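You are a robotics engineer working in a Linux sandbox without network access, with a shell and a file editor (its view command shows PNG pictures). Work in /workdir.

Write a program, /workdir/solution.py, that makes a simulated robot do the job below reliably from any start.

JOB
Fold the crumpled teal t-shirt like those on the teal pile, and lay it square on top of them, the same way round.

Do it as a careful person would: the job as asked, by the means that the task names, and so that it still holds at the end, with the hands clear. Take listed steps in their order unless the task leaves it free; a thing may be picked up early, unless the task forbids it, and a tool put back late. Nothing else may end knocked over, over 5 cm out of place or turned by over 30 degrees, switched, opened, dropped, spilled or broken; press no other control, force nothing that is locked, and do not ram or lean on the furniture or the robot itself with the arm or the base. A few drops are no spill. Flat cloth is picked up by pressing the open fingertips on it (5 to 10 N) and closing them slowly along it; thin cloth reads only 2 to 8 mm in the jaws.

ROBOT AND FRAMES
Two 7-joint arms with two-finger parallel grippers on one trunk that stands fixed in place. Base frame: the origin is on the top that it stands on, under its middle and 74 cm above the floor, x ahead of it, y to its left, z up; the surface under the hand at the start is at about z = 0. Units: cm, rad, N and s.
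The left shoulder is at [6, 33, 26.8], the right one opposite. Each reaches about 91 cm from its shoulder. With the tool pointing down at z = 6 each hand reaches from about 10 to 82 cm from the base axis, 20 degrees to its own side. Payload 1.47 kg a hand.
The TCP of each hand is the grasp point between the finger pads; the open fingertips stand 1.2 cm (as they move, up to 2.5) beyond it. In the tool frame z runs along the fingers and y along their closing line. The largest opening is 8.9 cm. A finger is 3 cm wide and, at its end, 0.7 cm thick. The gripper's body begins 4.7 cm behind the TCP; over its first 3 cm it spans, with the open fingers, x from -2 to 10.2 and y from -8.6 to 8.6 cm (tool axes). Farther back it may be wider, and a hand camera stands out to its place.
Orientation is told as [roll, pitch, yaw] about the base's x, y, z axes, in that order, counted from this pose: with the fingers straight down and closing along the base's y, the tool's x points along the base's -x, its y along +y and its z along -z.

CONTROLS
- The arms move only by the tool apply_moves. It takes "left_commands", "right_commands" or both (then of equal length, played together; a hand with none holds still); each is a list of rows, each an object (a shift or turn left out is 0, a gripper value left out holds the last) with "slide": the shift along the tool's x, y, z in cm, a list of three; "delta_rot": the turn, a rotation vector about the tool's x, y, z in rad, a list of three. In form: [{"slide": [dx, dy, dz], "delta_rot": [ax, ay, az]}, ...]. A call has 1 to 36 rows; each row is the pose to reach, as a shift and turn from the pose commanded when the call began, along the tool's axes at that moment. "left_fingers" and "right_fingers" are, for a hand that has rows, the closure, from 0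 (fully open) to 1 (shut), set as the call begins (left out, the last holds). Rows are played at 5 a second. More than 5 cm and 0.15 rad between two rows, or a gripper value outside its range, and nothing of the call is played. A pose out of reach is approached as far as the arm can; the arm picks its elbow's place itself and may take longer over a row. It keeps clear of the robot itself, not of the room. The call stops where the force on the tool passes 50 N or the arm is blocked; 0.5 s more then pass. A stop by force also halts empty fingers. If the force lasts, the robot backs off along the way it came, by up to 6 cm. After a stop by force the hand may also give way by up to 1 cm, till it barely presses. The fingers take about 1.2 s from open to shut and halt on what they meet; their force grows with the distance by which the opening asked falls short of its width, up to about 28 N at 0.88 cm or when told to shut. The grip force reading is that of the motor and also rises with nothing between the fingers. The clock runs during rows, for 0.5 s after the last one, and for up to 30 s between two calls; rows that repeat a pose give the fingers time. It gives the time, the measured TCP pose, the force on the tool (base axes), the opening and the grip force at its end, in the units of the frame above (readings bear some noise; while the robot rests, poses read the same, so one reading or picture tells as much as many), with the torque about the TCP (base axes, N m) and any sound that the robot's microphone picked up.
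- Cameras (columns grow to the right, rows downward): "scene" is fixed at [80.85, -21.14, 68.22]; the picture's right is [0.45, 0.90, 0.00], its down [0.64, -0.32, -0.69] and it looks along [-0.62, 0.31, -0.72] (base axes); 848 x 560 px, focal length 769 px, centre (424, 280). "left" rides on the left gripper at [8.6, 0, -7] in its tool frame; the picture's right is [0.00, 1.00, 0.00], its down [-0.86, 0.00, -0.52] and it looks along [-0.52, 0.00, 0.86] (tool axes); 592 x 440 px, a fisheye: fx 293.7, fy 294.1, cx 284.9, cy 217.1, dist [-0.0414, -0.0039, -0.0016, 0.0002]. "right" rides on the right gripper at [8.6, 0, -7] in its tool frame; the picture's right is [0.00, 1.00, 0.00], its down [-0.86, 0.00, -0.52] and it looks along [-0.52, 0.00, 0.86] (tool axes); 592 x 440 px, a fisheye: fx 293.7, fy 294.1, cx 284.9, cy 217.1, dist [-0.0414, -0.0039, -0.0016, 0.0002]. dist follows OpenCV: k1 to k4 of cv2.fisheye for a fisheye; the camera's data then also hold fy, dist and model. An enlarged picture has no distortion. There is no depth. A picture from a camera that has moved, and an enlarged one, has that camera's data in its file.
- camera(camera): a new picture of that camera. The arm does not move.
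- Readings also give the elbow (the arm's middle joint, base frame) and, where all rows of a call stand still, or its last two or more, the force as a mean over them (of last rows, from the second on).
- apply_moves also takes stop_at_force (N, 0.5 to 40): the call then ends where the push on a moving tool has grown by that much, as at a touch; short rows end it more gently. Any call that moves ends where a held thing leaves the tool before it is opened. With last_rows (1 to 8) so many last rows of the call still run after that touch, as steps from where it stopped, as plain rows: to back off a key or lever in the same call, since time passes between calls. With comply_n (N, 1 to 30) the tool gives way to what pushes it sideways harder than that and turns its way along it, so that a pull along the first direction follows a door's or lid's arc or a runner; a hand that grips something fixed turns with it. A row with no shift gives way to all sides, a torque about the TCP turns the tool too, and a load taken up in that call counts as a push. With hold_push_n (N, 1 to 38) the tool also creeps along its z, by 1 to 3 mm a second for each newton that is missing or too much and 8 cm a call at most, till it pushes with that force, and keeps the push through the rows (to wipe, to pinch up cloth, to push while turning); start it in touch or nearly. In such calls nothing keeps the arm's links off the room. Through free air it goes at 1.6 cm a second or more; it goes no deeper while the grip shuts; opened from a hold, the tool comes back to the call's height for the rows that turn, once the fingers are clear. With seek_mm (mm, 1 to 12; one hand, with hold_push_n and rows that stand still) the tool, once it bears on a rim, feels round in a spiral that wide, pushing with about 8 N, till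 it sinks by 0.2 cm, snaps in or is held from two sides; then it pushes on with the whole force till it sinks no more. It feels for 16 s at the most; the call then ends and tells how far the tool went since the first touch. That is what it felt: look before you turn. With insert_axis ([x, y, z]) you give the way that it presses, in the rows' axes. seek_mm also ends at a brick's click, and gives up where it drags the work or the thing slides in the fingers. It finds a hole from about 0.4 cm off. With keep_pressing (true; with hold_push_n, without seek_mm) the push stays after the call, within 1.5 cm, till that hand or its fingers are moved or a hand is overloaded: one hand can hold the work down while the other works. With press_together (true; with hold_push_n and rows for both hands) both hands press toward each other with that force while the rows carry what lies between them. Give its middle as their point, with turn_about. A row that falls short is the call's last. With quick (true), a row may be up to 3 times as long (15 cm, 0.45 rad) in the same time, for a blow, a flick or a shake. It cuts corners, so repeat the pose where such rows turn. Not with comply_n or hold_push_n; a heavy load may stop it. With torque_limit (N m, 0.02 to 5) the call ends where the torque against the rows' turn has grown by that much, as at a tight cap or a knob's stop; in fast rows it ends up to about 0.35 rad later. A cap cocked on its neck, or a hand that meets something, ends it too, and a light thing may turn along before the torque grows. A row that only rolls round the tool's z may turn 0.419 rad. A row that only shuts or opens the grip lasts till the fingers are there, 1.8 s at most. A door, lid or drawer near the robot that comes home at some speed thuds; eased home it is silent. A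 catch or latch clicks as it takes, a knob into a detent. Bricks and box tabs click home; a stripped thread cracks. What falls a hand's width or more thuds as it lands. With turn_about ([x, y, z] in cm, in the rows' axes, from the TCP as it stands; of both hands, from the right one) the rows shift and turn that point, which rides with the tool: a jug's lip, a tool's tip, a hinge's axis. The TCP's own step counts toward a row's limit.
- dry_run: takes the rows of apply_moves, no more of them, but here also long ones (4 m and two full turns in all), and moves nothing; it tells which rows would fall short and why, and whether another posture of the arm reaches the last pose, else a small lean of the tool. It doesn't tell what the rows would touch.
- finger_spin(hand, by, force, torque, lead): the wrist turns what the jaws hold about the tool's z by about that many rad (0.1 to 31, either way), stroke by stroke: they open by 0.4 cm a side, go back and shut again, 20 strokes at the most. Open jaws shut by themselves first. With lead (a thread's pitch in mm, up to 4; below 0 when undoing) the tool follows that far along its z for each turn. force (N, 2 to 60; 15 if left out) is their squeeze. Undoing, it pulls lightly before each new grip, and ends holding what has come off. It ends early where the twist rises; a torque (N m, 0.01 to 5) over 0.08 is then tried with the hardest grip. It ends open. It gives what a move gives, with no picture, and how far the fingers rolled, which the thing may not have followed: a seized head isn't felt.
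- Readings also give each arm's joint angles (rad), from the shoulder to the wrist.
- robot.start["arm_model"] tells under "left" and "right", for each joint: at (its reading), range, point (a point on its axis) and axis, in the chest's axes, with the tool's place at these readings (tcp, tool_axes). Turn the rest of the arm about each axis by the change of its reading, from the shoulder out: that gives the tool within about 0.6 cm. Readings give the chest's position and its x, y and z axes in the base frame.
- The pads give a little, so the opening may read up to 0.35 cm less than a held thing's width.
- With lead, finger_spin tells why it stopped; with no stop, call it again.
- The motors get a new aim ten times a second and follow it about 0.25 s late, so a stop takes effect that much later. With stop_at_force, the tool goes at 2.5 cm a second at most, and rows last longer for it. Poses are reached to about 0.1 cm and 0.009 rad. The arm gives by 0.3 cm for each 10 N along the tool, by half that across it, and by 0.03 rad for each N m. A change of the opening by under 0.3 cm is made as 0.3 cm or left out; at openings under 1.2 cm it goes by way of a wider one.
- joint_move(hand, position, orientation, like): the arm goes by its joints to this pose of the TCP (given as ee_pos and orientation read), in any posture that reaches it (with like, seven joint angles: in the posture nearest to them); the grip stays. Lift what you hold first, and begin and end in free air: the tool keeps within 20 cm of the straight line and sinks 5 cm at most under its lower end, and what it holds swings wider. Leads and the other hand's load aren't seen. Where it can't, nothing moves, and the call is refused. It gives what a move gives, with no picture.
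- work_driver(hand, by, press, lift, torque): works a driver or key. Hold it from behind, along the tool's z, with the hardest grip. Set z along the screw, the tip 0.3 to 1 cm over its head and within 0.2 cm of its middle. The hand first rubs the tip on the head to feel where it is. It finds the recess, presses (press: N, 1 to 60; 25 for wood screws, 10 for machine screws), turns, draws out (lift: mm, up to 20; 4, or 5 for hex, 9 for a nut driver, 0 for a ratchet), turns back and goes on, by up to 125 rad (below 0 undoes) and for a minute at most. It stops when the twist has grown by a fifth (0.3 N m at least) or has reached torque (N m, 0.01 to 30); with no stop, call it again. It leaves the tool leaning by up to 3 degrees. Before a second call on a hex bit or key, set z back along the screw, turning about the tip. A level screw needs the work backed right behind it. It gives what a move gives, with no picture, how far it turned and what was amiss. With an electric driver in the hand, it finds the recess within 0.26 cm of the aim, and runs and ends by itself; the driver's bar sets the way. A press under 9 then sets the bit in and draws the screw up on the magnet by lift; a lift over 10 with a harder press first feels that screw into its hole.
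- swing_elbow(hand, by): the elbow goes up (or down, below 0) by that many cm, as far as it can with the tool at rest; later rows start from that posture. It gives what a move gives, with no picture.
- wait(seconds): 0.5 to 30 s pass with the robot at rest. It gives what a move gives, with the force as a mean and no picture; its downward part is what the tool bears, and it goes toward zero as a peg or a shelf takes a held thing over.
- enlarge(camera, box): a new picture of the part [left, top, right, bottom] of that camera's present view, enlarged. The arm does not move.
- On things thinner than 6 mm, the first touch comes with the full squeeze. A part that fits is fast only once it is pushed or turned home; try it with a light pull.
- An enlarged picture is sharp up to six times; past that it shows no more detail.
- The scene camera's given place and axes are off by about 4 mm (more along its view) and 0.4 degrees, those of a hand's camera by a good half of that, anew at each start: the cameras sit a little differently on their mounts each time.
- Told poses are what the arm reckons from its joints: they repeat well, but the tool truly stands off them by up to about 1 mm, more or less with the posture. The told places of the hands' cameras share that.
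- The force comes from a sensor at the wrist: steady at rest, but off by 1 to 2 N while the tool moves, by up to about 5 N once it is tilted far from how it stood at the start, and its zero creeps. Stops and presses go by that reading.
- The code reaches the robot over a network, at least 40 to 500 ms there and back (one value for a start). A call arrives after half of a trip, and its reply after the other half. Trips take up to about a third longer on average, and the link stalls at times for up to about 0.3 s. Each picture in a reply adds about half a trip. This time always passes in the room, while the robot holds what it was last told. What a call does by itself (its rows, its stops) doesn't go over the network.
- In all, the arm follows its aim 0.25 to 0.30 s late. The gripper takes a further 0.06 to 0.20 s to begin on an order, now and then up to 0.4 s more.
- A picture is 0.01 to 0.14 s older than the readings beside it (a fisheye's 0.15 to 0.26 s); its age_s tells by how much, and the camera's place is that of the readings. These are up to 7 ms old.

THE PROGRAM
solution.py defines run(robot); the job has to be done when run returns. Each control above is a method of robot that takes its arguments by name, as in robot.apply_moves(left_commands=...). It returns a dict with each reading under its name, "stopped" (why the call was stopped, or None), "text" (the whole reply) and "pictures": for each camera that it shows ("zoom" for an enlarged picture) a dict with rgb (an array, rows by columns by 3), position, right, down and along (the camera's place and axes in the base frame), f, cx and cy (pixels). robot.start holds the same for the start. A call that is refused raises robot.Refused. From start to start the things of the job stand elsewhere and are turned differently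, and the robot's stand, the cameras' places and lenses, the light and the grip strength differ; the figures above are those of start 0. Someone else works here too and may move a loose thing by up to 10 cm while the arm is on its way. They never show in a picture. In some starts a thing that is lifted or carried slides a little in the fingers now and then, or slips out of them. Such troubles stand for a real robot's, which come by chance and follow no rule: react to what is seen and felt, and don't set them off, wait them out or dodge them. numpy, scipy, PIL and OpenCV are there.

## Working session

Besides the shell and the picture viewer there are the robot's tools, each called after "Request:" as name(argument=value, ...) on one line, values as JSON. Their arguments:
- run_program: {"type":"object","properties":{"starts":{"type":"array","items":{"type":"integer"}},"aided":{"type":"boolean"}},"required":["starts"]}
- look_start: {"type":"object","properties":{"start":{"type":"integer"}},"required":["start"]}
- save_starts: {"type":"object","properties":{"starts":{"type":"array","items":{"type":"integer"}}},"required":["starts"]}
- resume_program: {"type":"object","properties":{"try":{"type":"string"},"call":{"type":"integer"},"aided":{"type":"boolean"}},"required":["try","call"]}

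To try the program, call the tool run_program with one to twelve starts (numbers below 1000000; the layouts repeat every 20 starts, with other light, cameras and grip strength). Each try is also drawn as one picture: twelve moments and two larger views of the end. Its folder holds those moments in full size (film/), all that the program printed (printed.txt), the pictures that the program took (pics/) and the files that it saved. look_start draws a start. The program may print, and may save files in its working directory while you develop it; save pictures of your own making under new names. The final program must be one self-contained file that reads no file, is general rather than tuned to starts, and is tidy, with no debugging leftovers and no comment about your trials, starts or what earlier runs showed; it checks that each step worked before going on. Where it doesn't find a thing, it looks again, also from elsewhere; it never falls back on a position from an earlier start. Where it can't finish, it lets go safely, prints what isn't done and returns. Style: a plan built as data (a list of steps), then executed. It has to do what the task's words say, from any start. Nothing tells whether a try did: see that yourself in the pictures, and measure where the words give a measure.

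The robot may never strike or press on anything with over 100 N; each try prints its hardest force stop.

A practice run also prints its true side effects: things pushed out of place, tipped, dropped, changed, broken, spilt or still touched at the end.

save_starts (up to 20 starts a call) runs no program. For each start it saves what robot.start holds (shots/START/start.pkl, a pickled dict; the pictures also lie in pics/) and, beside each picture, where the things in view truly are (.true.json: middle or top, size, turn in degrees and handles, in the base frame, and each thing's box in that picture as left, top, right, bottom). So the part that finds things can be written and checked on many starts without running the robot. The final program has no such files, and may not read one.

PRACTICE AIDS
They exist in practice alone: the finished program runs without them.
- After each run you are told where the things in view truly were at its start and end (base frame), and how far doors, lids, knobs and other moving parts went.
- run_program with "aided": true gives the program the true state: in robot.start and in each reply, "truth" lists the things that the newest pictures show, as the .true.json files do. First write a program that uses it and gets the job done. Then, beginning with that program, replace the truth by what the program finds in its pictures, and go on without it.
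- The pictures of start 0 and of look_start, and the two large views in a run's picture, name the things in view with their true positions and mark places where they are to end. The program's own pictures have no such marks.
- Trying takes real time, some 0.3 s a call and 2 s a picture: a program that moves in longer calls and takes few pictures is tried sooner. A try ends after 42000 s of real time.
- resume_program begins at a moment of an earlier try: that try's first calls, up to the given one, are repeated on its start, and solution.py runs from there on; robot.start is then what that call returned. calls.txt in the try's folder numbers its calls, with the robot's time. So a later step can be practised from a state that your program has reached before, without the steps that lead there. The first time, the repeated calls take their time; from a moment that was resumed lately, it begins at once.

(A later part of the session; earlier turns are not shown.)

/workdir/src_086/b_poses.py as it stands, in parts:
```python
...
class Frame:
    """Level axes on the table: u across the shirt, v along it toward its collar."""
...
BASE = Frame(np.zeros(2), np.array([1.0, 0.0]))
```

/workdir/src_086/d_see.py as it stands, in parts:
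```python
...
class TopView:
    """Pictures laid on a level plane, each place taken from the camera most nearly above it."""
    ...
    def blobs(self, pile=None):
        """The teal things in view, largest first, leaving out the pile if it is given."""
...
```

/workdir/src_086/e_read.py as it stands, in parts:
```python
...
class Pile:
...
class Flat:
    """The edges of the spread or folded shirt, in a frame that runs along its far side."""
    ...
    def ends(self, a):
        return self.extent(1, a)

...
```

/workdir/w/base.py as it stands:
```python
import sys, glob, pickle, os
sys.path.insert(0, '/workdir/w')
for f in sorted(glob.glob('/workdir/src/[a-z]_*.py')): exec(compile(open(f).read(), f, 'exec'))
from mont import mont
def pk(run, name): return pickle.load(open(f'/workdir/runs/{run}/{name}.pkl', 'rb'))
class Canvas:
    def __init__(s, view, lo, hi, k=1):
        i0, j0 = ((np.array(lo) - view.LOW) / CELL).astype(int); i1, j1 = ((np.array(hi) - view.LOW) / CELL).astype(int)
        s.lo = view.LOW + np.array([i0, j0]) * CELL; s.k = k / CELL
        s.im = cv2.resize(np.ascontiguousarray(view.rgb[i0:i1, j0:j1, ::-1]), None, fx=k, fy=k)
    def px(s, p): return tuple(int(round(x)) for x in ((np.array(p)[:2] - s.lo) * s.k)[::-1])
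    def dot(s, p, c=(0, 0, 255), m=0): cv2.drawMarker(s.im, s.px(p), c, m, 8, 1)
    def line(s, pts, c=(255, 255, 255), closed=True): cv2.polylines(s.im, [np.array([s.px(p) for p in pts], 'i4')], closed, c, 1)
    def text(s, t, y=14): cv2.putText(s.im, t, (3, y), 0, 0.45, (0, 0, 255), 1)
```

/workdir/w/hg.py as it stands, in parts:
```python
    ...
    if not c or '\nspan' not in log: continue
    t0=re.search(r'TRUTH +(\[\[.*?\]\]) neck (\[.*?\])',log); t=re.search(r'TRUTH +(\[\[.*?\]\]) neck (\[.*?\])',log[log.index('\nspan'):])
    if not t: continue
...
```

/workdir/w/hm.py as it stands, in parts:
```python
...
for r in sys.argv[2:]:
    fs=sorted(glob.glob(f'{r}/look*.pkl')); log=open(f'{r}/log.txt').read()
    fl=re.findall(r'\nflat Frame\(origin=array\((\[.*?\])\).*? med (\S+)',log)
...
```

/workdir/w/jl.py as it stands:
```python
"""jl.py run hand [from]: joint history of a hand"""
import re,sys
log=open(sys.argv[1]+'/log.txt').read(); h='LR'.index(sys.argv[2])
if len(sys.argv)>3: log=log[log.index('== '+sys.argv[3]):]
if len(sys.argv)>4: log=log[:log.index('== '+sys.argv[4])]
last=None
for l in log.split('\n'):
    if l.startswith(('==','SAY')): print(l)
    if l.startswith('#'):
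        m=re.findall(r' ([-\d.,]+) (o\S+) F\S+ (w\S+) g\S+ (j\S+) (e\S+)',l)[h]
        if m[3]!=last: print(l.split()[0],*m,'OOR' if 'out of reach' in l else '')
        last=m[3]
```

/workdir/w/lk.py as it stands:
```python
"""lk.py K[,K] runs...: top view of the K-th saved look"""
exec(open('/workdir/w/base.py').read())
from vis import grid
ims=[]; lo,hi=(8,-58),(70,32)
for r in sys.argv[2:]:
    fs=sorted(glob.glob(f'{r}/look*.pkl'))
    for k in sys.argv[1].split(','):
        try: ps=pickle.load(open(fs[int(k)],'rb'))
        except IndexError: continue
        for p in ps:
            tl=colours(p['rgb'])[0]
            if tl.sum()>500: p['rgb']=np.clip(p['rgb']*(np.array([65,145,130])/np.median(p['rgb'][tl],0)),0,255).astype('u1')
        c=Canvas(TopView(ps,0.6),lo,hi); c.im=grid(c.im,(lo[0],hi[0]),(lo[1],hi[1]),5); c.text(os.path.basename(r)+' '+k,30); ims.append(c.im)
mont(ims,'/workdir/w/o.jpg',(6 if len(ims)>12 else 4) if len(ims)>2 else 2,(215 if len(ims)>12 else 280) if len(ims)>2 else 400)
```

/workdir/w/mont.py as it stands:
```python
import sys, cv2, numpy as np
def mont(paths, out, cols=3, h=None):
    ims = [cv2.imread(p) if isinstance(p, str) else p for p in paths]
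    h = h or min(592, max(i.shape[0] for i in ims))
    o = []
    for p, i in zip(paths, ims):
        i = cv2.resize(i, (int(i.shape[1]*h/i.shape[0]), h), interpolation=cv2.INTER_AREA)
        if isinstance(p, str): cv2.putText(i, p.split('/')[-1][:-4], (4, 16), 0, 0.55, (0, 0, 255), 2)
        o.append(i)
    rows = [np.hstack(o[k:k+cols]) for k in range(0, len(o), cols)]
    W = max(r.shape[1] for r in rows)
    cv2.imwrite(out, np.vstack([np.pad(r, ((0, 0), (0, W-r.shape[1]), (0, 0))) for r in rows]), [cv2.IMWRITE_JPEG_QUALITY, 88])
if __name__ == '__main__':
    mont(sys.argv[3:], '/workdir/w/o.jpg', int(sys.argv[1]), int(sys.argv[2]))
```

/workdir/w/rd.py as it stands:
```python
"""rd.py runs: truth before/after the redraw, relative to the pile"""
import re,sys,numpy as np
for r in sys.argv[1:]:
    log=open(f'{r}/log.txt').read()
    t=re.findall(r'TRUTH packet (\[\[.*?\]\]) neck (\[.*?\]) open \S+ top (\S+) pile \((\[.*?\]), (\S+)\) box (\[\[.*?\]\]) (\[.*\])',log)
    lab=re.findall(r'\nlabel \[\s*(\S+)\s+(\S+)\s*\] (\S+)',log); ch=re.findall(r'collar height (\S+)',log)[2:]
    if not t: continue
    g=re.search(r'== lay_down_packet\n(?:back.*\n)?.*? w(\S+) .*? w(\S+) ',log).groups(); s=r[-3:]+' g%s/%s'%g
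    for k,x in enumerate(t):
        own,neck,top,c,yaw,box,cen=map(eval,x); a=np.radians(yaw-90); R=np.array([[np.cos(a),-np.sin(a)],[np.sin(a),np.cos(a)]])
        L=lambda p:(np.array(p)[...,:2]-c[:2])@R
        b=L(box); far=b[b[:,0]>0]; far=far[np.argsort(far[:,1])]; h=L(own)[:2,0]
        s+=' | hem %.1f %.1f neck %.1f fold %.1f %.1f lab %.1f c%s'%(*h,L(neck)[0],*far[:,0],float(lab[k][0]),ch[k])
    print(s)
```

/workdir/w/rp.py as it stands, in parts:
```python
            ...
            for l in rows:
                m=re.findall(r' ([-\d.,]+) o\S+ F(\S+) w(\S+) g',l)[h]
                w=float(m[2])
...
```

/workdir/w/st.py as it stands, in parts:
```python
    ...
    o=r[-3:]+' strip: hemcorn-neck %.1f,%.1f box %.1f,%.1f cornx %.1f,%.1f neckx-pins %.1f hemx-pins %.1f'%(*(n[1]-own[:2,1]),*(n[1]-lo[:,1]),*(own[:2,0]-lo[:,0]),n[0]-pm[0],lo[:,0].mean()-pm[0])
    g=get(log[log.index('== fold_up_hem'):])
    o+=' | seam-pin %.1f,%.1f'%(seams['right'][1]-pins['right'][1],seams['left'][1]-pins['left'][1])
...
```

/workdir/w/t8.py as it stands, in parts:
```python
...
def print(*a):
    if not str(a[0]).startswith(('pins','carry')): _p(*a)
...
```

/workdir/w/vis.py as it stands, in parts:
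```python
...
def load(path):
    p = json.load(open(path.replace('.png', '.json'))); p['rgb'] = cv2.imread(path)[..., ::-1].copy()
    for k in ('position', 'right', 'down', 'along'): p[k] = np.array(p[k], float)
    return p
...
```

View /workdir/w/o.jpg

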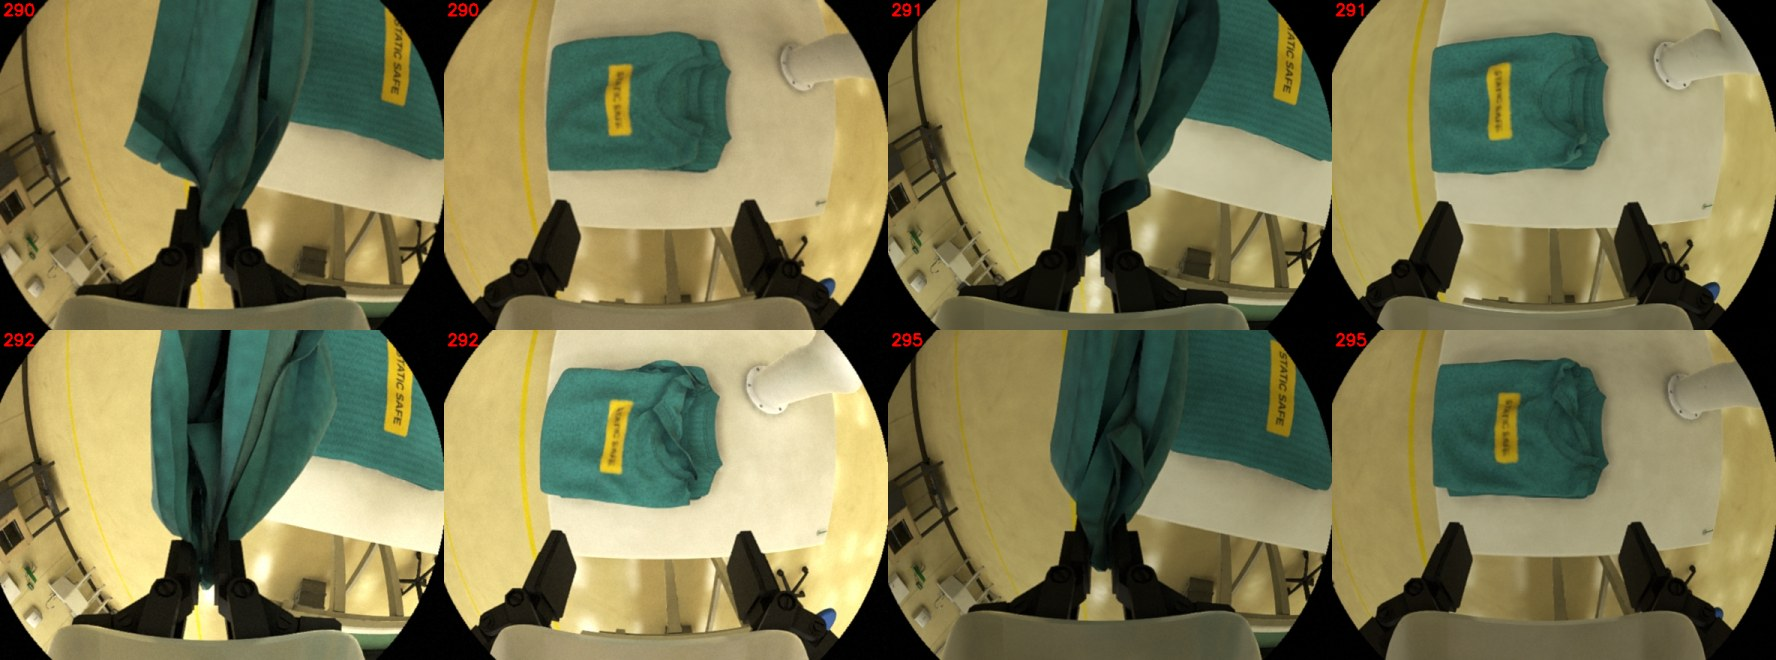

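```bash
cd /workdir && cat > w/hp.py <<'EOF'
"""hp.py runs: hem pinch widths, hem corners relative to the hands after the fold; pile shift"""
import re,sys,numpy as np
for r in sys.argv[1:]:
    log=open(f'{r}/log.txt').read()
    if '== lift_packet' not in log: continue
    p=log.split('== lift_packet')[0].split('== fold_up_hem')[-1]
    l=[x for x in p.split('\n') if x.startswith('#')]
    m=re.findall(r' ([-\d.,]+) o\S+ F(\S+) w(\S+) g',l[-1]); own=np.array(eval(re.findall(r'TRUTH +(\[\[.*?\]\])',p)[-1]))
    piles=re.findall(r'TRUTH (\S*) .* pile \((\[.*?\]), (\S+)\)',log)
    print(r[-3:],len(l),'L w',m[0][2],(own[1]-eval(m[0][0]))[:2].round(1),'R w',m[1][2],(own[0]-eval(m[1][0]))[:2].round(1),'pile',np.subtract(eval(piles[-1][1]),eval(piles[0][1]))[:2].round(1))
EOF
python3 w/hp.py runs/08[268]*
```

```text
260 9 L w 0.35 [0.3 0.2] R w 0.35 [-4.   3.2] pile [0. 0.]
261 9 L w 0.27 [-0.4  0. ] R w 0.32 [-1.9  1.4] pile [0. 0.]
262 9 L w 0.32 [3.  1.5] R w 0.32 [-5.6  4. ] pile [-0.2  0. ]
263 10 L w 0.41 [0.2 0.1] R w 0.37 [-4.3  3.3] pile [0.1 0. ]
264 9 L w 0.21 [2.1 0.8] R w 0.31 [-3.8  2.2] pile [0. 0.]
266 10 L w 0.29 [ 1.  -0.1] R w 0.36 [-4.2  1.5] pile [-0.3  0.1]
267 9 L w 0.32 [2.6 0.9] R w 0.35 [-3.7  1.7] pile [ 0.  -0.1]
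268 10 L w 0.28 [2.6 1. ] R w 0.24 [-4.7  1.7] pile [0. 0.]
270 9 L w 0.34 [3.4 2.5] R w 0.27 [-6.6  1.7] pile [0. 0.]
271 9 L w 0.23 [2.  1.2] R w 0.31 [-4.2  3.1] pile [0. 0.]
273 9 L w 0.41 [1.6 0. ] R w 0.32 [-4.8  2. ] pile [-0.4 -0.1]
272 9 L w 0.36 [1.2 0. ] R w 0.32 [-4.7  1.4] pile [0. 0.]
274 9 L w 0.21 [3.3 2.2] R w 0.48 [-4.7 -0.8] pile [0. 0.]
275 9 L w 0.31 [1.5 0. ] R w 0.23 [-5.   0.6] pile [0. 0.]
276 9 L w 0.31 [1.7 0.1] R w 0.31 [-5.  -0.1] pile [0. 0.]
278 9 L w 0.31 [ 2.4 -0.1] R w 0.47 [-4.8 -1.6] pile [0. 0.]
279 9 L w 0.26 [3.5 0.8] R w 0.29 [-4.2  2.2] pile [0. 0.]
280 9 L w 0.21 [1.  0.1] R w 0.32 [-3.3 -1.3] pile [0. 0.]
281 9 L w 0.36 [3.7 0.3] R w 0.41 [-3.  -1.9] pile [0. 0.]
283 9 L w 0.37 [4.2 1.7] R w 0.23 [-3.8  2.7] pile [0. 0.]
284 10 L w 0.35 [-2.6 -0.4] R w 0.33 [-4.8  3.3] pile [0. 0.]
289 9 L w 0.32 [2.5 1.1] R w 0.35 [-4.4  1.8] pile [-0.1  0. ]
290 9 L w 0.45 [3.3 0.9] R w 0.28 [-3.9  0. ] pile [-2.5  0. ]
291 9 L w 0.24 [1.6 0.1] R w 0.2 [-5.3  2.5] pile [0. 0.]
292 9 L w 0.31 [3.4 1.8] R w 0.19 [0.8 0.9] pile [0. 0.]
293 9 L w 0.32 [0.7 2.1] R w 0.32 [-1.7 -0.3] pile [0. 0.]
294 9 L w 0.29 [0.8 0. ] R w 0.19 [-3.6  2.3] pile [0. 0.]
295 9 L w 0.4 [2.8 0.3] R w 0.32 [-5.6  1.7] pile [ 0.  -0.1]
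296 9 L w 0.26 [2.7 2.3] R w 0.23 [-4.1  1.2] pile [0. 0.]
298 10 L w 0.31 [-0.2  0. ] R w 0.29 [-3.5  2.7] pile [0. 0.]
299 9 L w 0.36 [1.8 0.1] R w 0.2 [-4.7  3.6] pile [0. 0.]
304 10 L w 0.22 [ 0.5 -0.6] R w 0.22 [-1.7 -0.3] pile [0. 0.]
307 9 L w 0.24 [2.6 3.1] R w 0.29 [-2.9 -2. ] pile [0. 0.]
```

```bash
cd /workdir && sed -n '/^def fold_far_side/,/^def see_spread/p' src_082/f_job.py | grep -v '^$' | sed -n '1,12p;26,45p'; python3 w/lk.py 2 runs/082_start*[02468] runs/082_start*[13579]
```

```text
def fold_far_side(job):
    ways = over_far_side(job, job.crease, 0.35)
    return [Move({hand: way[4:] for hand, way in ways.items()}, step=3), Release(("left",) if P["keep"] else HANDS)]
def see_shoulders(job):
    pics = job.arms.look({"left": job.bench.place(0, -10)}, job.bench)
    save_pics("look%03d" % job.arms.robot.n, pics)
    job.flat = Flat(job.collar_end(TopView(pics, 0.6), (-40, -35), (25, 10)), job.bench)
    tell(job.flat)
def take_far_side(job):
    """Pinch the folded side at the shoulder, and at the hem unless its corner is still held; curls fall out as it hangs."""
    flat, bench, arms = job.flat, job.bench, job.arms
    frame = flat.frame
    bench, ends = job.bench, side_ends(job, span_of(job.arms) - 0.5)
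    down = descent(bench, ends, [(38, 0), (32, 0), (22, 0), (12, 0)], (-21, -21))
    for hand in HANDS:
        down[hand].append(tips_at(hand, xyz(bench.place(*ends[hand]), 1.5), lean(bench.axes(hand), -bench.u, 0.5)))
    if not job.flap:
        return [Move(down), Release()]
    corner, axes = bench.place(*ends["right"]), bench.axes("right")
    down["right"][-1] = tips_at("right", xyz(corner - 2 * bench.u, 3), axes)
    return [Move(down), Move({"right": arc("right", corner, corner - P["back"] * bench.u, axes, 0.35, (2, 2))[1:]}, step=3), Release()]
def see_spread(job):
```

View /workdir/w/o.jpg

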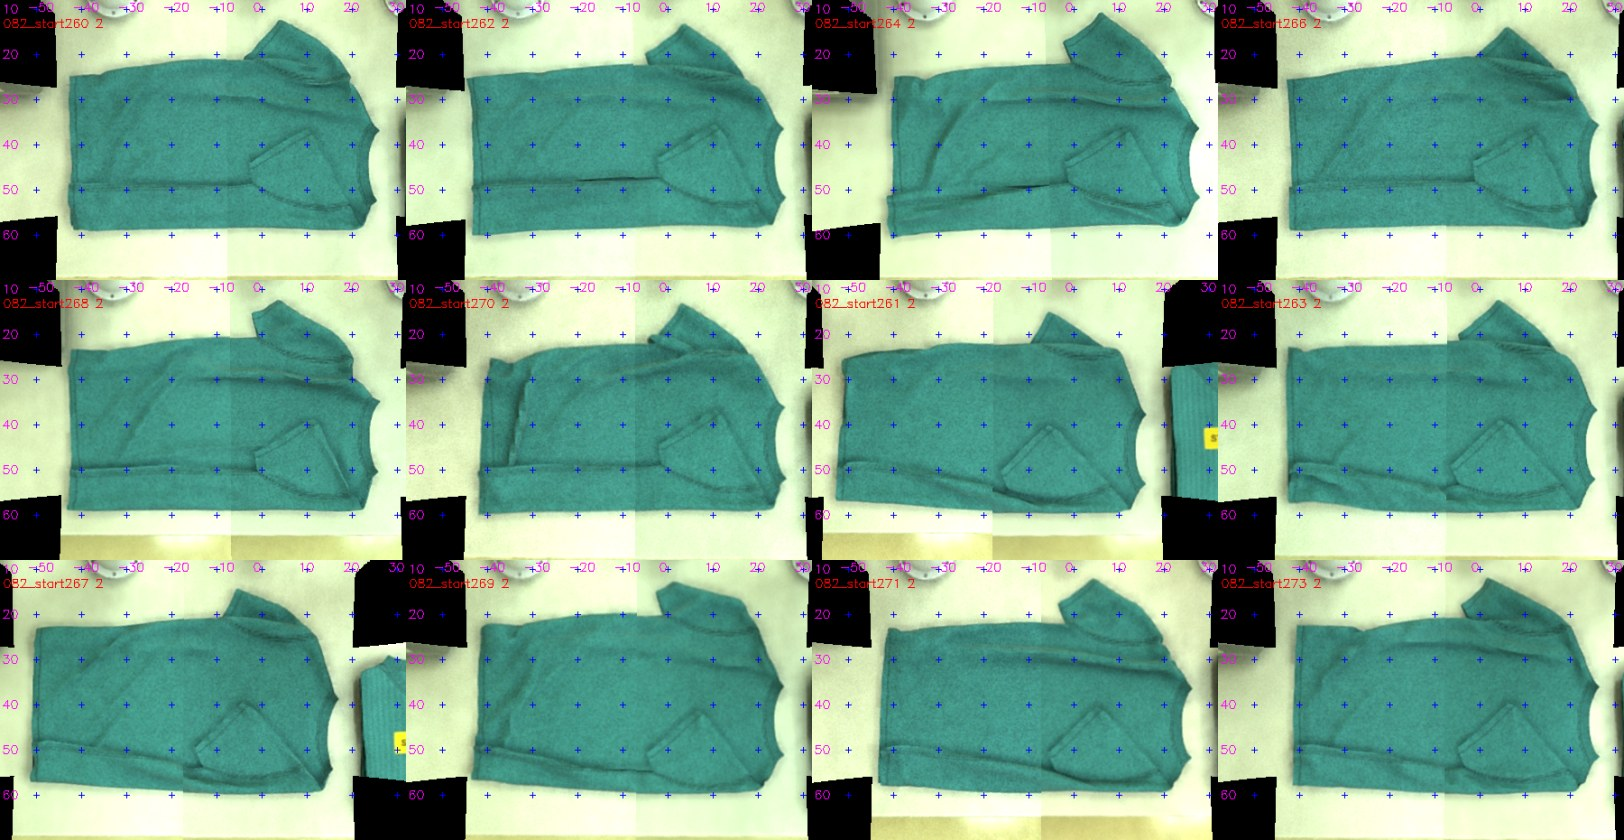

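```bash
cd /workdir && python3 w/lk.py -2 runs/082_start*[13579] runs/082_start26[02] && cp w/o.jpg w/o1.jpg && python3 w/fin.py runs/082_start*[13579] runs/082_start*[02468] | cut -c1-75 && python3 w/rd.py runs/082_start*[13579] && python3 - <<'EOF'
import cv2,numpy as np
a,b=cv2.imread('w/o1.jpg'),cv2.imread('w/o.jpg'); a=cv2.resize(a,(b.shape[1],a.shape[0]*b.shape[1]//a.shape[1]))
cv2.imwrite('w/o.jpg',np.vstack([a,b]))
EOF
```

```text
082_start261 u -17.6..19.5 (37.1) v -16.8..15.4 (32.1) fill 0.89 h [5.2 6.2
runs/082_start263 no end
082_start267 u -17.2..17.1 (34.4) v -16.4..13.9 (30.2) fill 0.87 h [6.  7. 
runs/082_start269 no end
082_start271 u -17.6..19.6 (37.2) v -16.6..14.9 (31.5) fill 0.89 h [4.4 5.4
082_start273 u -16.4..20.5 (36.9) v -17.5..13.5 (31.0) fill 0.89 h [5.4 6.4
082_start260 u -16.9..19.0 (35.9) v -15.5..13.9 (29.4) fill 0.92 h [4.4 5.4
082_start262 u -18.4..18.9 (37.2) v -14.2..14.2 (28.5) fill 0.93 h [4.4 6. 
082_start264 u -17.0..18.4 (35.4) v -15.2..15.6 (30.9) fill 0.87 h [4.8 7.2
082_start266 u -16.4..19.9 (36.2) v -14.1..14.5 (28.6) fill 0.91 h [5. 6. 7
082_start268 u -16.5..19.4 (35.9) v -13.9..15.6 (29.5) fill 0.92 h [4.8 5.8
082_start270 u -16.9..19.6 (36.5) v -14.4..15.4 (29.8) fill 0.90 h [5.4 6.2
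261 g0.76/0.84 | hem -11.1 -8.3 neck -12.5 fold 18.5 19.4 lab 2.4 c6.2 | hem -10.7 -7.9 neck -15.6 fold 17.6 17.9 lab -0.5 c5.8
263 g1.0/0.81 | hem -9.7 -11.0 neck -6.5 fold 19.2 19.7 lab 3.4 c7.0 | hem -7.9 -10.1 neck -10.8 fold 19.2 19.8 lab 3.5 c7.0 | hem -8.2 -9.5 neck -10.7 fold 19.0 19.9 lab 3.1 c7.6
267 g0.99/0.72 | hem -11.4 -9.7 neck -5.5 fold 17.6 19.7 lab 1.5 c7.8 | hem -14.2 -12.2 neck -13.9 fold 15.3 16.7 lab -1.5 c7.6
271 g0.74/0.82 | hem -10.2 -8.2 neck -11.1 fold 19.0 20.0 lab 3.6 c5.2 | hem -9.9 -8.1 neck -15.7 fold 17.2 18.9 lab -0.2 c4.8
273 g0.81/0.81 | hem -8.5 -7.8 neck -12.0 fold 20.1 21.1 lab 2.5 c6.2 | hem -8.3 -7.6 neck -15.0 fold 18.7 20.2 lab -0.9 c5.8
```

View /workdir/w/o.jpg

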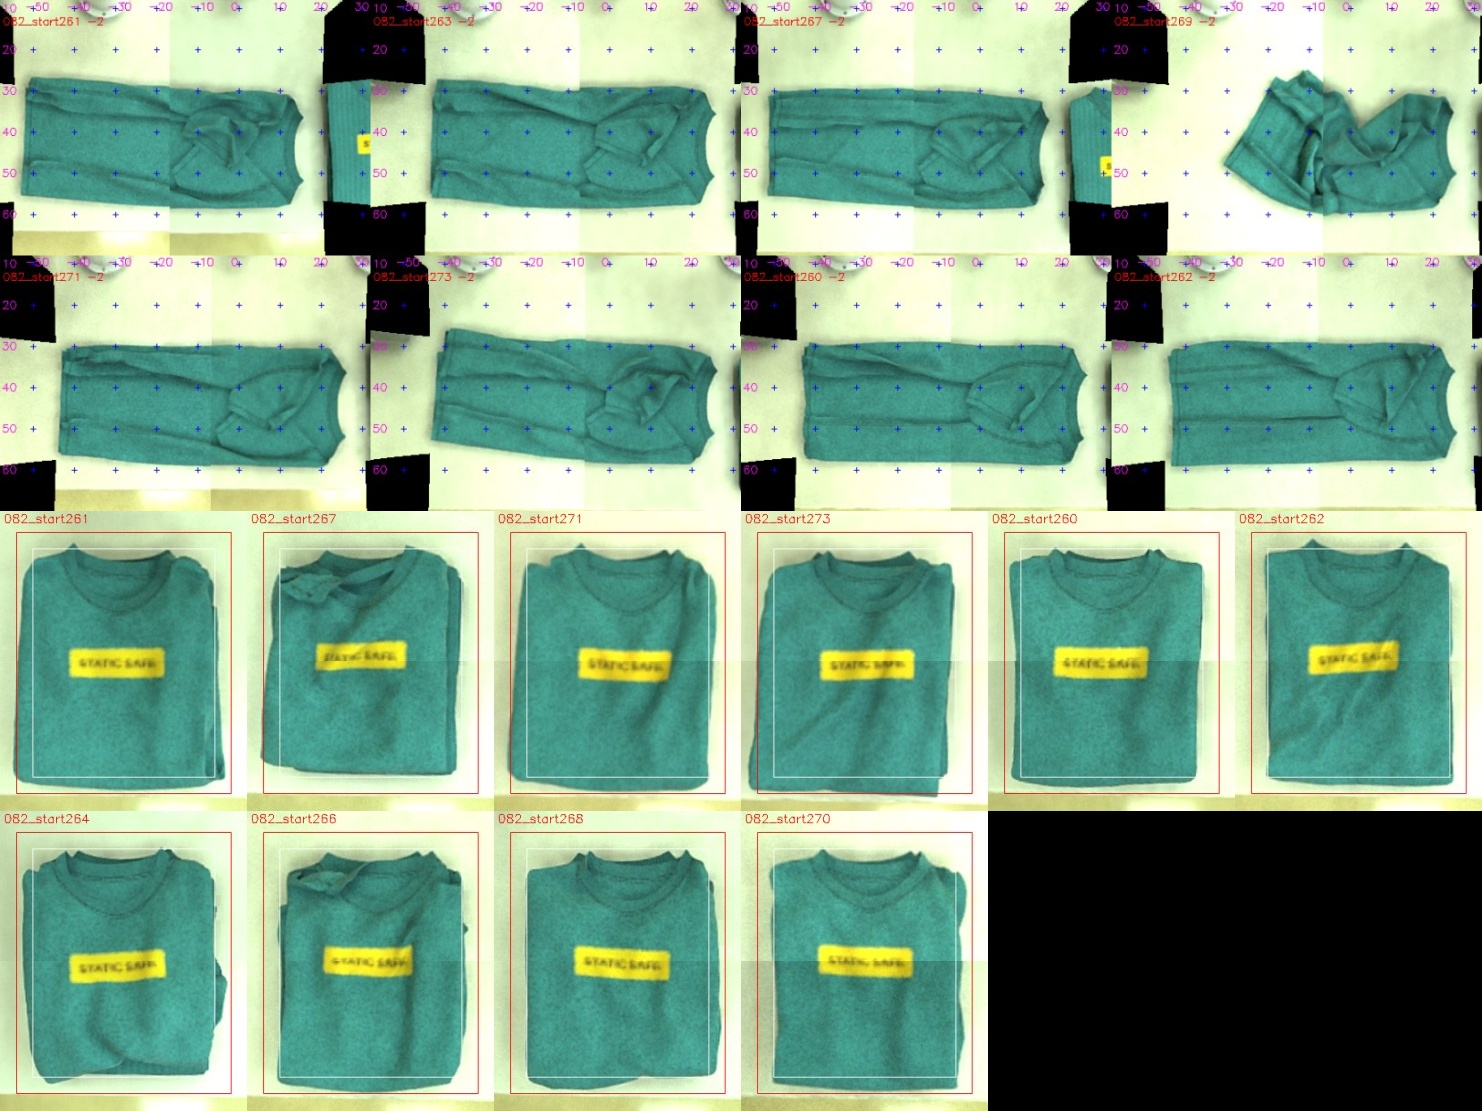

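```bash
cd /workdir && cat > w/cu.py <<'EOF'
"""cu.py runs: what precedes a hem curl"""
exec(open('/workdir/w/base.py').read())
import re
rows=[]
for r in sys.argv[1:]:
    log=open(f'{r}/log.txt').read()
    if '== see_spread' not in log: continue
    p=log.split('== check_hang'); l=[x for x in p[-2].split('== hang\n')[-1].split('\n') if x.startswith('#')]
    m=re.findall(r' ([-\d.,]+) o(\S+) F(\S+) w(\S+) g',l[-1]); own=np.array(eval(re.findall(r'TRUTH +(\[\[.*?\]\])',log.split('== find_crease')[-1])[0]))
    l2=[x for x in log.split('== find_crease')[-2].split('\n') if x.startswith('#')]; m2=re.findall(r' ([-\d.,]+) o(\S+) F(\S+) w(\S+) g',l2[-1]); m3=re.findall(r' ([-\d.,]+) o(\S+) F(\S+) w(\S+) g',l2[-3])
    span=float(re.findall(r'span (\S+)',log)[-1])
    b=np.array(eval(re.findall(r'bench Frame\(origin=array\((\[.*?\])',log)[0]))
    ps=pickle.load(open(sorted(glob.glob(f'{r}/look*.pkl'))[1],'rb')); c=np.array(eval(re.findall(r'\npile .*?origin=array\((\[.*?\])',log)[0]))
    f=Flat(TopView(ps,0.6).blobs(Pile(Frame(c,BASE.u),35,28,3))[0],Frame(b,BASE.u))
    lost=[68-(f.top-f.ends(a)[0]) for a in (-2,-7,-13,-25)]
    rows.append((lost[0],'%s lost %s span %.1f n%d wR %s wL %s pull %.1f/%.1f corner-hand %s cuff-hand %s'%(r[-3:],np.round(lost,1),span,len(l),m[1][3],m[0][3],(eval(m[1][2])[1]-eval(m[0][2])[1])/2,(eval(m3[1][2])[1]-eval(m3[0][2])[1])/2,(own[0]-eval(m2[1][0])).round(1),(own[3]-eval(m2[0][0])).round(1))))
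for x in sorted(rows): print(x[1])
EOF
python3 w/cu.py runs/08[68]*
```

```text
299 lost [1.5 2.2 2.7 5.2] span 54.5 n3 wR 0.28 wL 0.25 pull 1.1/0.3 corner-hand [ 0.1 -1.1 -2.7] cuff-hand [ 0.   1.6 -1.1]
291 lost [1.6 1.8 3.8 8. ] span 55.0 n3 wR 0.24 wL 0.2 pull 1.6/0.9 corner-hand [ 0.6 -2.  -4. ] cuff-hand [ 0.   0.8 -1.7]
281 lost [1.9 2.2 4.4 6. ] span 55.2 n3 wR 0.29 wL 0.19 pull 1.4/0.4 corner-hand [ 0.1 -1.1 -2. ] cuff-hand [ 0.1  1.7 -1.5]
295 lost [2.  2.  2.  2.7] span 54.9 n3 wR 0.25 wL 0.21 pull 1.0/0.5 corner-hand [ 0.1 -0.2 -2.3] cuff-hand [ 0.   1.7 -1. ]
289 lost [2.1 2.4 5.3 7. ] span 56.6 n4 wR 0.24 wL 0.21 pull 1.7/0.7 corner-hand [ 0.  -1.3 -2.8] cuff-hand [-0.1  1.7 -1.7]
296 lost [2.1 1.8 4.9 8.4] span 54.6 n3 wR 0.23 wL 0.2 pull -0.0/-0.5 corner-hand [ 0.1 -1.9 -2.8] cuff-hand [ 0.   1.8 -1.8]
272 lost [2.1 2.4 5.3 8.6] span 54.7 n3 wR 0.28 wL 0.24 pull 1.7/0.8 corner-hand [ 0.1 -0.9 -2.7] cuff-hand [ 0.1  1.8 -0.9]
275 lost [2.2 2.2 3.8 5.2] span 54.6 n3 wR 0.2 wL 0.2 pull 1.1/0.2 corner-hand [ 0.8 -1.4 -3.4] cuff-hand [-0.1  1.7 -2. ]
294 lost [2.4 1.8 4.  5.7] span 54.6 n3 wR 0.24 wL 0.24 pull 0.9/0.0 corner-hand [ 0.  -1.6 -2.6] cuff-hand [ 0.   1.7 -1.1]
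284 lost [2.4 3.2 3.9 6. ] span 54.8 n3 wR 0.29 wL 0.24 pull 1.1/0.2 corner-hand [ 0.  -0.3 -2.5] cuff-hand [ 0.   2.2 -1.2]
279 lost [2.8 1.8 2.5 4.8] span 54.8 n3 wR 0.29 wL 0.26 pull 1.7/0.6 corner-hand [ 0.  -1.2 -2.4] cuff-hand [ 0.   1.5 -1.1]
301 lost [3.2 2.8 7.4 4.7] span 54.6 n3 wR 0.29 wL 0.24 pull 0.6/0.1 corner-hand [ 0.1 -0.1 -1.8] cuff-hand [-0.1  2.2 -1. ]
283 lost [ 3.2  3.4  7.1 10.5] span 54.8 n3 wR 0.23 wL 0.21 pull 1.3/0.5 corner-hand [ 0.1 -2.  -2.8] cuff-hand [ 0.   1.6 -1.3]
307 lost [3.3 2.  5.  8.4] span 54.8 n3 wR 0.24 wL 0.2 pull 0.9/0.3 corner-hand [ 1.2 -1.2 -3. ] cuff-hand [ 0.   1.2 -1.8]
298 lost [ 3.4  3.   5.8 10.1] span 54.6 n3 wR 0.23 wL 0.23 pull 0.3/-0.6 corner-hand [ 0.  -1.1 -2.6] cuff-hand [ 0.   1.8 -1.3]
304 lost [ 3.4  3.2  5.5 10.5] span 54.7 n3 wR 0.33 wL 0.22 pull 1.1/0.2 corner-hand [ 0.1 -0.8 -2.5] cuff-hand [ 0.   1.8 -1. ]
280 lost [3.6 3.3 4.1 4.8] span 54.9 n3 wR 0.25 wL 0.21 pull 2.3/0.9 corner-hand [ 0.4 -1.9 -3.4] cuff-hand [ 0.   1.4 -1.3]
274 lost [ 3.7  2.   7.6 11.3] span 55.0 n3 wR 0.23 wL 0.21 pull 1.1/0.6 corner-hand [ 0.  -1.5 -2.7] cuff-hand [-0.1  1.8 -1.5]
278 lost [3.7 2.6 6.1 7.4] span 54.8 n3 wR 0.23 wL 0.23 pull 1.4/0.5 corner-hand [ 0.  -1.6 -2.6] cuff-hand [ 0.   1.1 -1.4]
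290 lost [3.8 2.2 6.2 9.8] span 54.8 n3 wR 0.25 wL 0.2 pull 1.8/0.8 corner-hand [ 0.4 -1.3 -3.9] cuff-hand [ 0.   1.5 -1.4]
292 lost [ 4.   2.2  8.  14. ] span 53.2 n2 wR 0.24 wL 0.19 pull 1.0/0.3 corner-hand [ 0.4 -2.  -4.1] cuff-hand [ 0.   1.  -1.8]
293 lost [4.  2.9 6.4 7.5] span 52.6 n2 wR 0.23 wL 0.21 pull 0.7/0.0 corner-hand [ 0.3 -1.7 -4.2] cuff-hand [-0.1  1.1 -1.6]
276 lost [4.9 3.2 6.  8.2] span 55.2 n3 wR 0.25 wL 0.2 pull 1.1/0.5 corner-hand [ 0.  -0.7 -2.6] cuff-hand [ 0.  2. -2.]
287 lost [ 5.8  3.7 10.8 13.2] span 52.7 n2 wR 0.19 wL 0.19 pull 0.7/0.2 corner-hand [ 1.2 -1.5 -3.1] cuff-hand [ 0.   1.2 -1.6]
```

```bash
cd /workdir && python3 w/jl.py runs/088_start294 L lay_again fold_sleeve; python3 w/jl.py runs/088_start299 L lay_down_packet; grep -h "out of reach" runs/088_start29[469]/log.txt | sed 's/ t=.* e[-0-9,]* / /' | cut -c1-250
```

```text
== lay_again
#57 57.9,21.2,3.9 o0.49,0.00,1.57 w0.36 j2.8,-1.0,-2.4,1.3,-0.5,1.5,-1.1 e33,38,39 
#59 59.9,21.2,15.5 o0.49,0.00,1.57 w3.05 j2.9,-0.9,-2.3,1.0,-0.4,1.8,-1.1 e32,36,41 
== check_laid
#60 59.9,21.2,26.1 o0.49,0.01,1.57 w3.05 j3.1,-1.0,-2.2,0.5,-0.6,2.2,-1.1 e33,31,39 
#61 59.8,21.3,32.0 o-0.00,0.00,1.57 w3.05 j0.2,0.2,-0.0,1.5,0.0,1.4,-1.4 e18,30,54 
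#62 41.5,21.3,38.0 o0.00,0.35,1.57 w8.88 j0.2,-0.4,-0.1,2.0,0.3,1.5,-1.5 e-0,35,56 
== fold_near_side
#65 23.1,13.3,7.7 o-0.09,-0.01,1.57 w4.37 j0.4,-0.6,0.7,3.0,0.4,0.6,-1.0 e-6,35,54 
#68 23.2,13.2,2.8 o-0.09,-0.01,1.57 w4.37 j0.3,-0.3,0.8,3.0,0.4,0.3,-0.9 e1,31,56 
#71 35.8,14.0,3.7 o0.40,-0.00,1.57 w0.43 j0.1,0.3,0.4,2.3,0.1,0.9,-1.2 e18,30,54 
#72 35.8,14.0,3.6 o0.40,-0.00,1.57 w3.12 j0.1,0.2,0.4,2.4,0.1,0.9,-1.2 e18,30,54 
#73 37.3,14.1,15.4 o0.39,-0.00,1.57 w3.12 j0.1,0.0,0.4,2.2,0.2,1.3,-1.2 e12,31,56 
== check_strip
#74 43.5,21.1,38.0 o0.01,0.35,1.57 w8.88 j-0.0,-0.3,0.1,2.0,0.4,1.5,-1.5 e1,32,56 
== lay_down_packet
#117 50.4,61.9,37.9 o-0.41,0.00,1.57 w0.81 j-0.4,-0.1,-0.3,1.8,0.3,1.1,-2.3 e8,35,56 
#118 59.8,61.8,28.9 o-0.40,-0.00,1.57 w0.81 j-0.3,0.2,-0.2,1.7,0.3,0.9,-2.3 e16,38,54 
#120 34.3,62.0,8.8 o-0.35,0.00,1.57 w0.81 j-0.4,-0.1,-0.4,2.6,0.6,0.4,-3.0 e8,36,56 
== tip_collar_back
#122 27.5,60.8,15.2 o0.00,-0.00,1.57 w5.01 j-0.6,-0.3,-0.3,2.6,-0.1,0.9,-2.4 e2,32,56 
== see_packet
#124 37.5,59.9,37.9 o0.00,0.35,1.57 w8.88 j-0.5,0.0,-0.3,1.6,0.2,1.8,-2.4 e10,37,56 
#126 47.6,59.9,38.0 o0.01,0.35,1.57 w8.88 j-0.5,0.3,-0.3,1.2,0.3,1.9,-2.3 e17,41,53 
== draw_shoulders
#128 29.4,61.7,24.4 o-0.15,-0.00,1.57 w4.79 j-0.6,-0.4,-0.3,2.4,-0.0,1.0,-2.4 e-2,30,55 
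#129 29.4,61.7,11.8 o-0.15,-0.00,1.57 w4.79 j-0.5,-0.2,-0.4,2.6,0.1,0.6,-2.6 e3,34,56 
#130 29.6,61.8,6.9 o-0.15,-0.00,1.57 w4.79 j-0.5,-0.1,-0.4,2.7,0.2,0.4,-2.7 e7,36,56 
#131 31.8,61.7,7.1 o-0.15,0.00,1.57 w0.25 j-0.5,-0.0,-0.4,2.6,0.2,0.5,-2.6 e9,37,56 
#136 26.7,61.9,9.8 o-0.30,0.00,1.57 w0.25 j-0.5,-0.3,-0.6,2.8,0.2,0.5,-2.8 e1,34,56 
#138 25.6,61.8,18.0 o-0.30,0.00,1.57 w5.43 j-0.6,-0.5,-0.5,2.7,0.0,0.8,-2.7 e-4,29,54 OOR
#139 25.6,61.8,19.8 o-0.30,0.00,1.57 w5.43 j-0.6,-0.5,-0.5,2.6,0.0,0.8,-2.6 e-5,29,54 OOR
#140 25.6,61.9,21.7 o-0.30,0.00,1.57 w5.43 j-0.6,-0.6,-0.5,2.6,0.0,0.9,-2.6 e-5,28,54 OOR
== check_square
#142 37.5,59.9,38.0 o-0.00,0.35,1.57 w8.85 j-0.4,0.0,-0.4,1.6,0.2,1.8,-2.4 e10,37,56 
#144 47.4,60.0,38.0 o0.00,0.35,1.57 w8.85 j-0.4,0.3,-0.4,1.2,0.4,1.9,-2.3 e17,40,53 
#97 left hand out of reach, approached as far as the arm can: row 1 (row 1: the arm would meet the other arm; short by 0.9 cm and 0.0 rad)
#98 left hand out of reach, approached as far as the arm can: row 1 (row 1: the arm would meet the other arm; short by 4.0 cm and 0.0 rad)
#136 right hand out of reach, approached as far as the arm can: row 3 (row 3: the arm is stretched; short by 2.2 cm and 0.0 rad)
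#138 right hand out of reach, approached as far as the arm can: row 2 (row 2: the arm is stretched; short by 1.0 cm and 0.0 rad)
#139 right hand out of reach, approached as far as the arm can: row 1 (row 1: the arm is stretched; short by 1.8 cm and 0.0 rad)
#140 right hand out of reach, approached as far as the arm can: row 1 (row 1: the arm is stretched; short by 3.2 cm and 0.017 rad)
```

```bash
cd /workdir && grep -E "^#(9[2-9]|10[0-3]) " runs/088_start294/log.txt | sed 's/ F[^ ]* / /g; s/ g[0-9]* / /g' | cut -c1-230
```

```text
#92 t=142 apply 31.3,-22.9,2.8 o-0.10,0.01,1.56 w0.65 j-1.2,-1.0,2.2,1.6,0.9,1.0,-0.9 e2,7,40 | 56.7,-23.2,2.9 o-0.10,0.00,-1.59 w0.41 j0.7,0.6,-0.5,1.9,0.4,0.8,-1.7 e23,-23,49
#93 t=144 apply 31.3,-22.9,2.8 o-0.10,0.01,1.56 w0.65 j-1.2,-1.0,2.2,1.6,0.9,1.0,-0.9 e2,7,40 | 56.7,-23.2,2.9 o-0.10,0.00,-1.59 w0.41 j0.7,0.6,-0.5,1.9,0.4,0.8,-1.7 e23,-23,49
#94 t=146 apply 31.4,-8.8,4.9 o0.00,-0.01,1.56 w0.6 j-1.1,-0.7,2.0,2.1,0.8,0.9,-1.1 e1,13,48 | 56.5,-9.1,4.6 o0.00,-0.00,-1.58 w0.36 j0.9,0.6,-0.5,1.9,0.4,0.8,-1.4 e21,-19,48
#95 t=148 apply 31.4,-8.8,4.9 o0.00,-0.01,1.56 w3.07 j-1.1,-0.7,2.0,2.1,0.8,0.9,-1.1 e1,12,48 | 56.5,-9.1,4.6 o-0.01,-0.00,-1.58 w3.07 j0.9,0.6,-0.5,1.8,0.4,0.8,-1.4 e21,-19,48
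#96 t=149 apply 31.4,-8.9,16.9 o0.00,-0.00,1.56 w3.12 j-0.9,-0.5,1.7,2.0,0.6,1.1,-1.0 e-0,18,52 | 56.5,-9.1,16.6 o-0.00,-0.00,-1.58 w3.07 j0.9,0.4,-0.6,1.8,0.3,1.1,-1.3 e17,-22,52
#97 t=150 apply 31.4,-8.9,19.0 o0.00,-0.00,1.56 w3.12 j-0.8,-0.5,1.7,2.0,0.6,1.1,-1.0 e-0,18,52 | 56.5,-9.1,16.6 o-0.00,-0.00,-1.58 w3.07 j0.9,0.4,-0.6,1.8,0.3,1.1,-1.3 e18,-22,52 left hand out of reach, approached as far as the a
#98 t=151 apply 31.4,-8.9,18.9 o0.00,-0.01,1.56 w3.12 j-0.8,-0.5,1.7,2.0,0.6,1.1,-1.0 e-0,18,52 | 56.5,-9.1,16.6 o-0.00,-0.00,-1.58 w3.07 j0.9,0.4,-0.6,1.8,0.3,1.1,-1.3 e18,-22,52 left hand out of reach, approached as far as the a
#99 t=154 apply 42.7,21.0,38.0 o-0.00,0.35,1.57 w8.83 j-0.5,-0.4,0.4,2.0,0.5,1.5,-1.7 e0,28,56 | 42.7,-36.5,38.0 o0.00,0.35,-1.57 w8.88 j0.8,-0.5,-0.8,1.9,-0.0,1.6,-1.5 e1,-43,54
#102 t=156 apply 42.6,54.9,37.9 o-0.00,0.35,1.57 w8.83 j-0.7,0.0,0.0,1.6,0.3,1.8,-2.2 e10,37,56 | 42.7,-36.5,38.0 o0.00,0.35,-1.57 w8.88 j0.8,-0.5,-0.8,1.9,-0.0,1.6,-1.5 e1,-43,54
```

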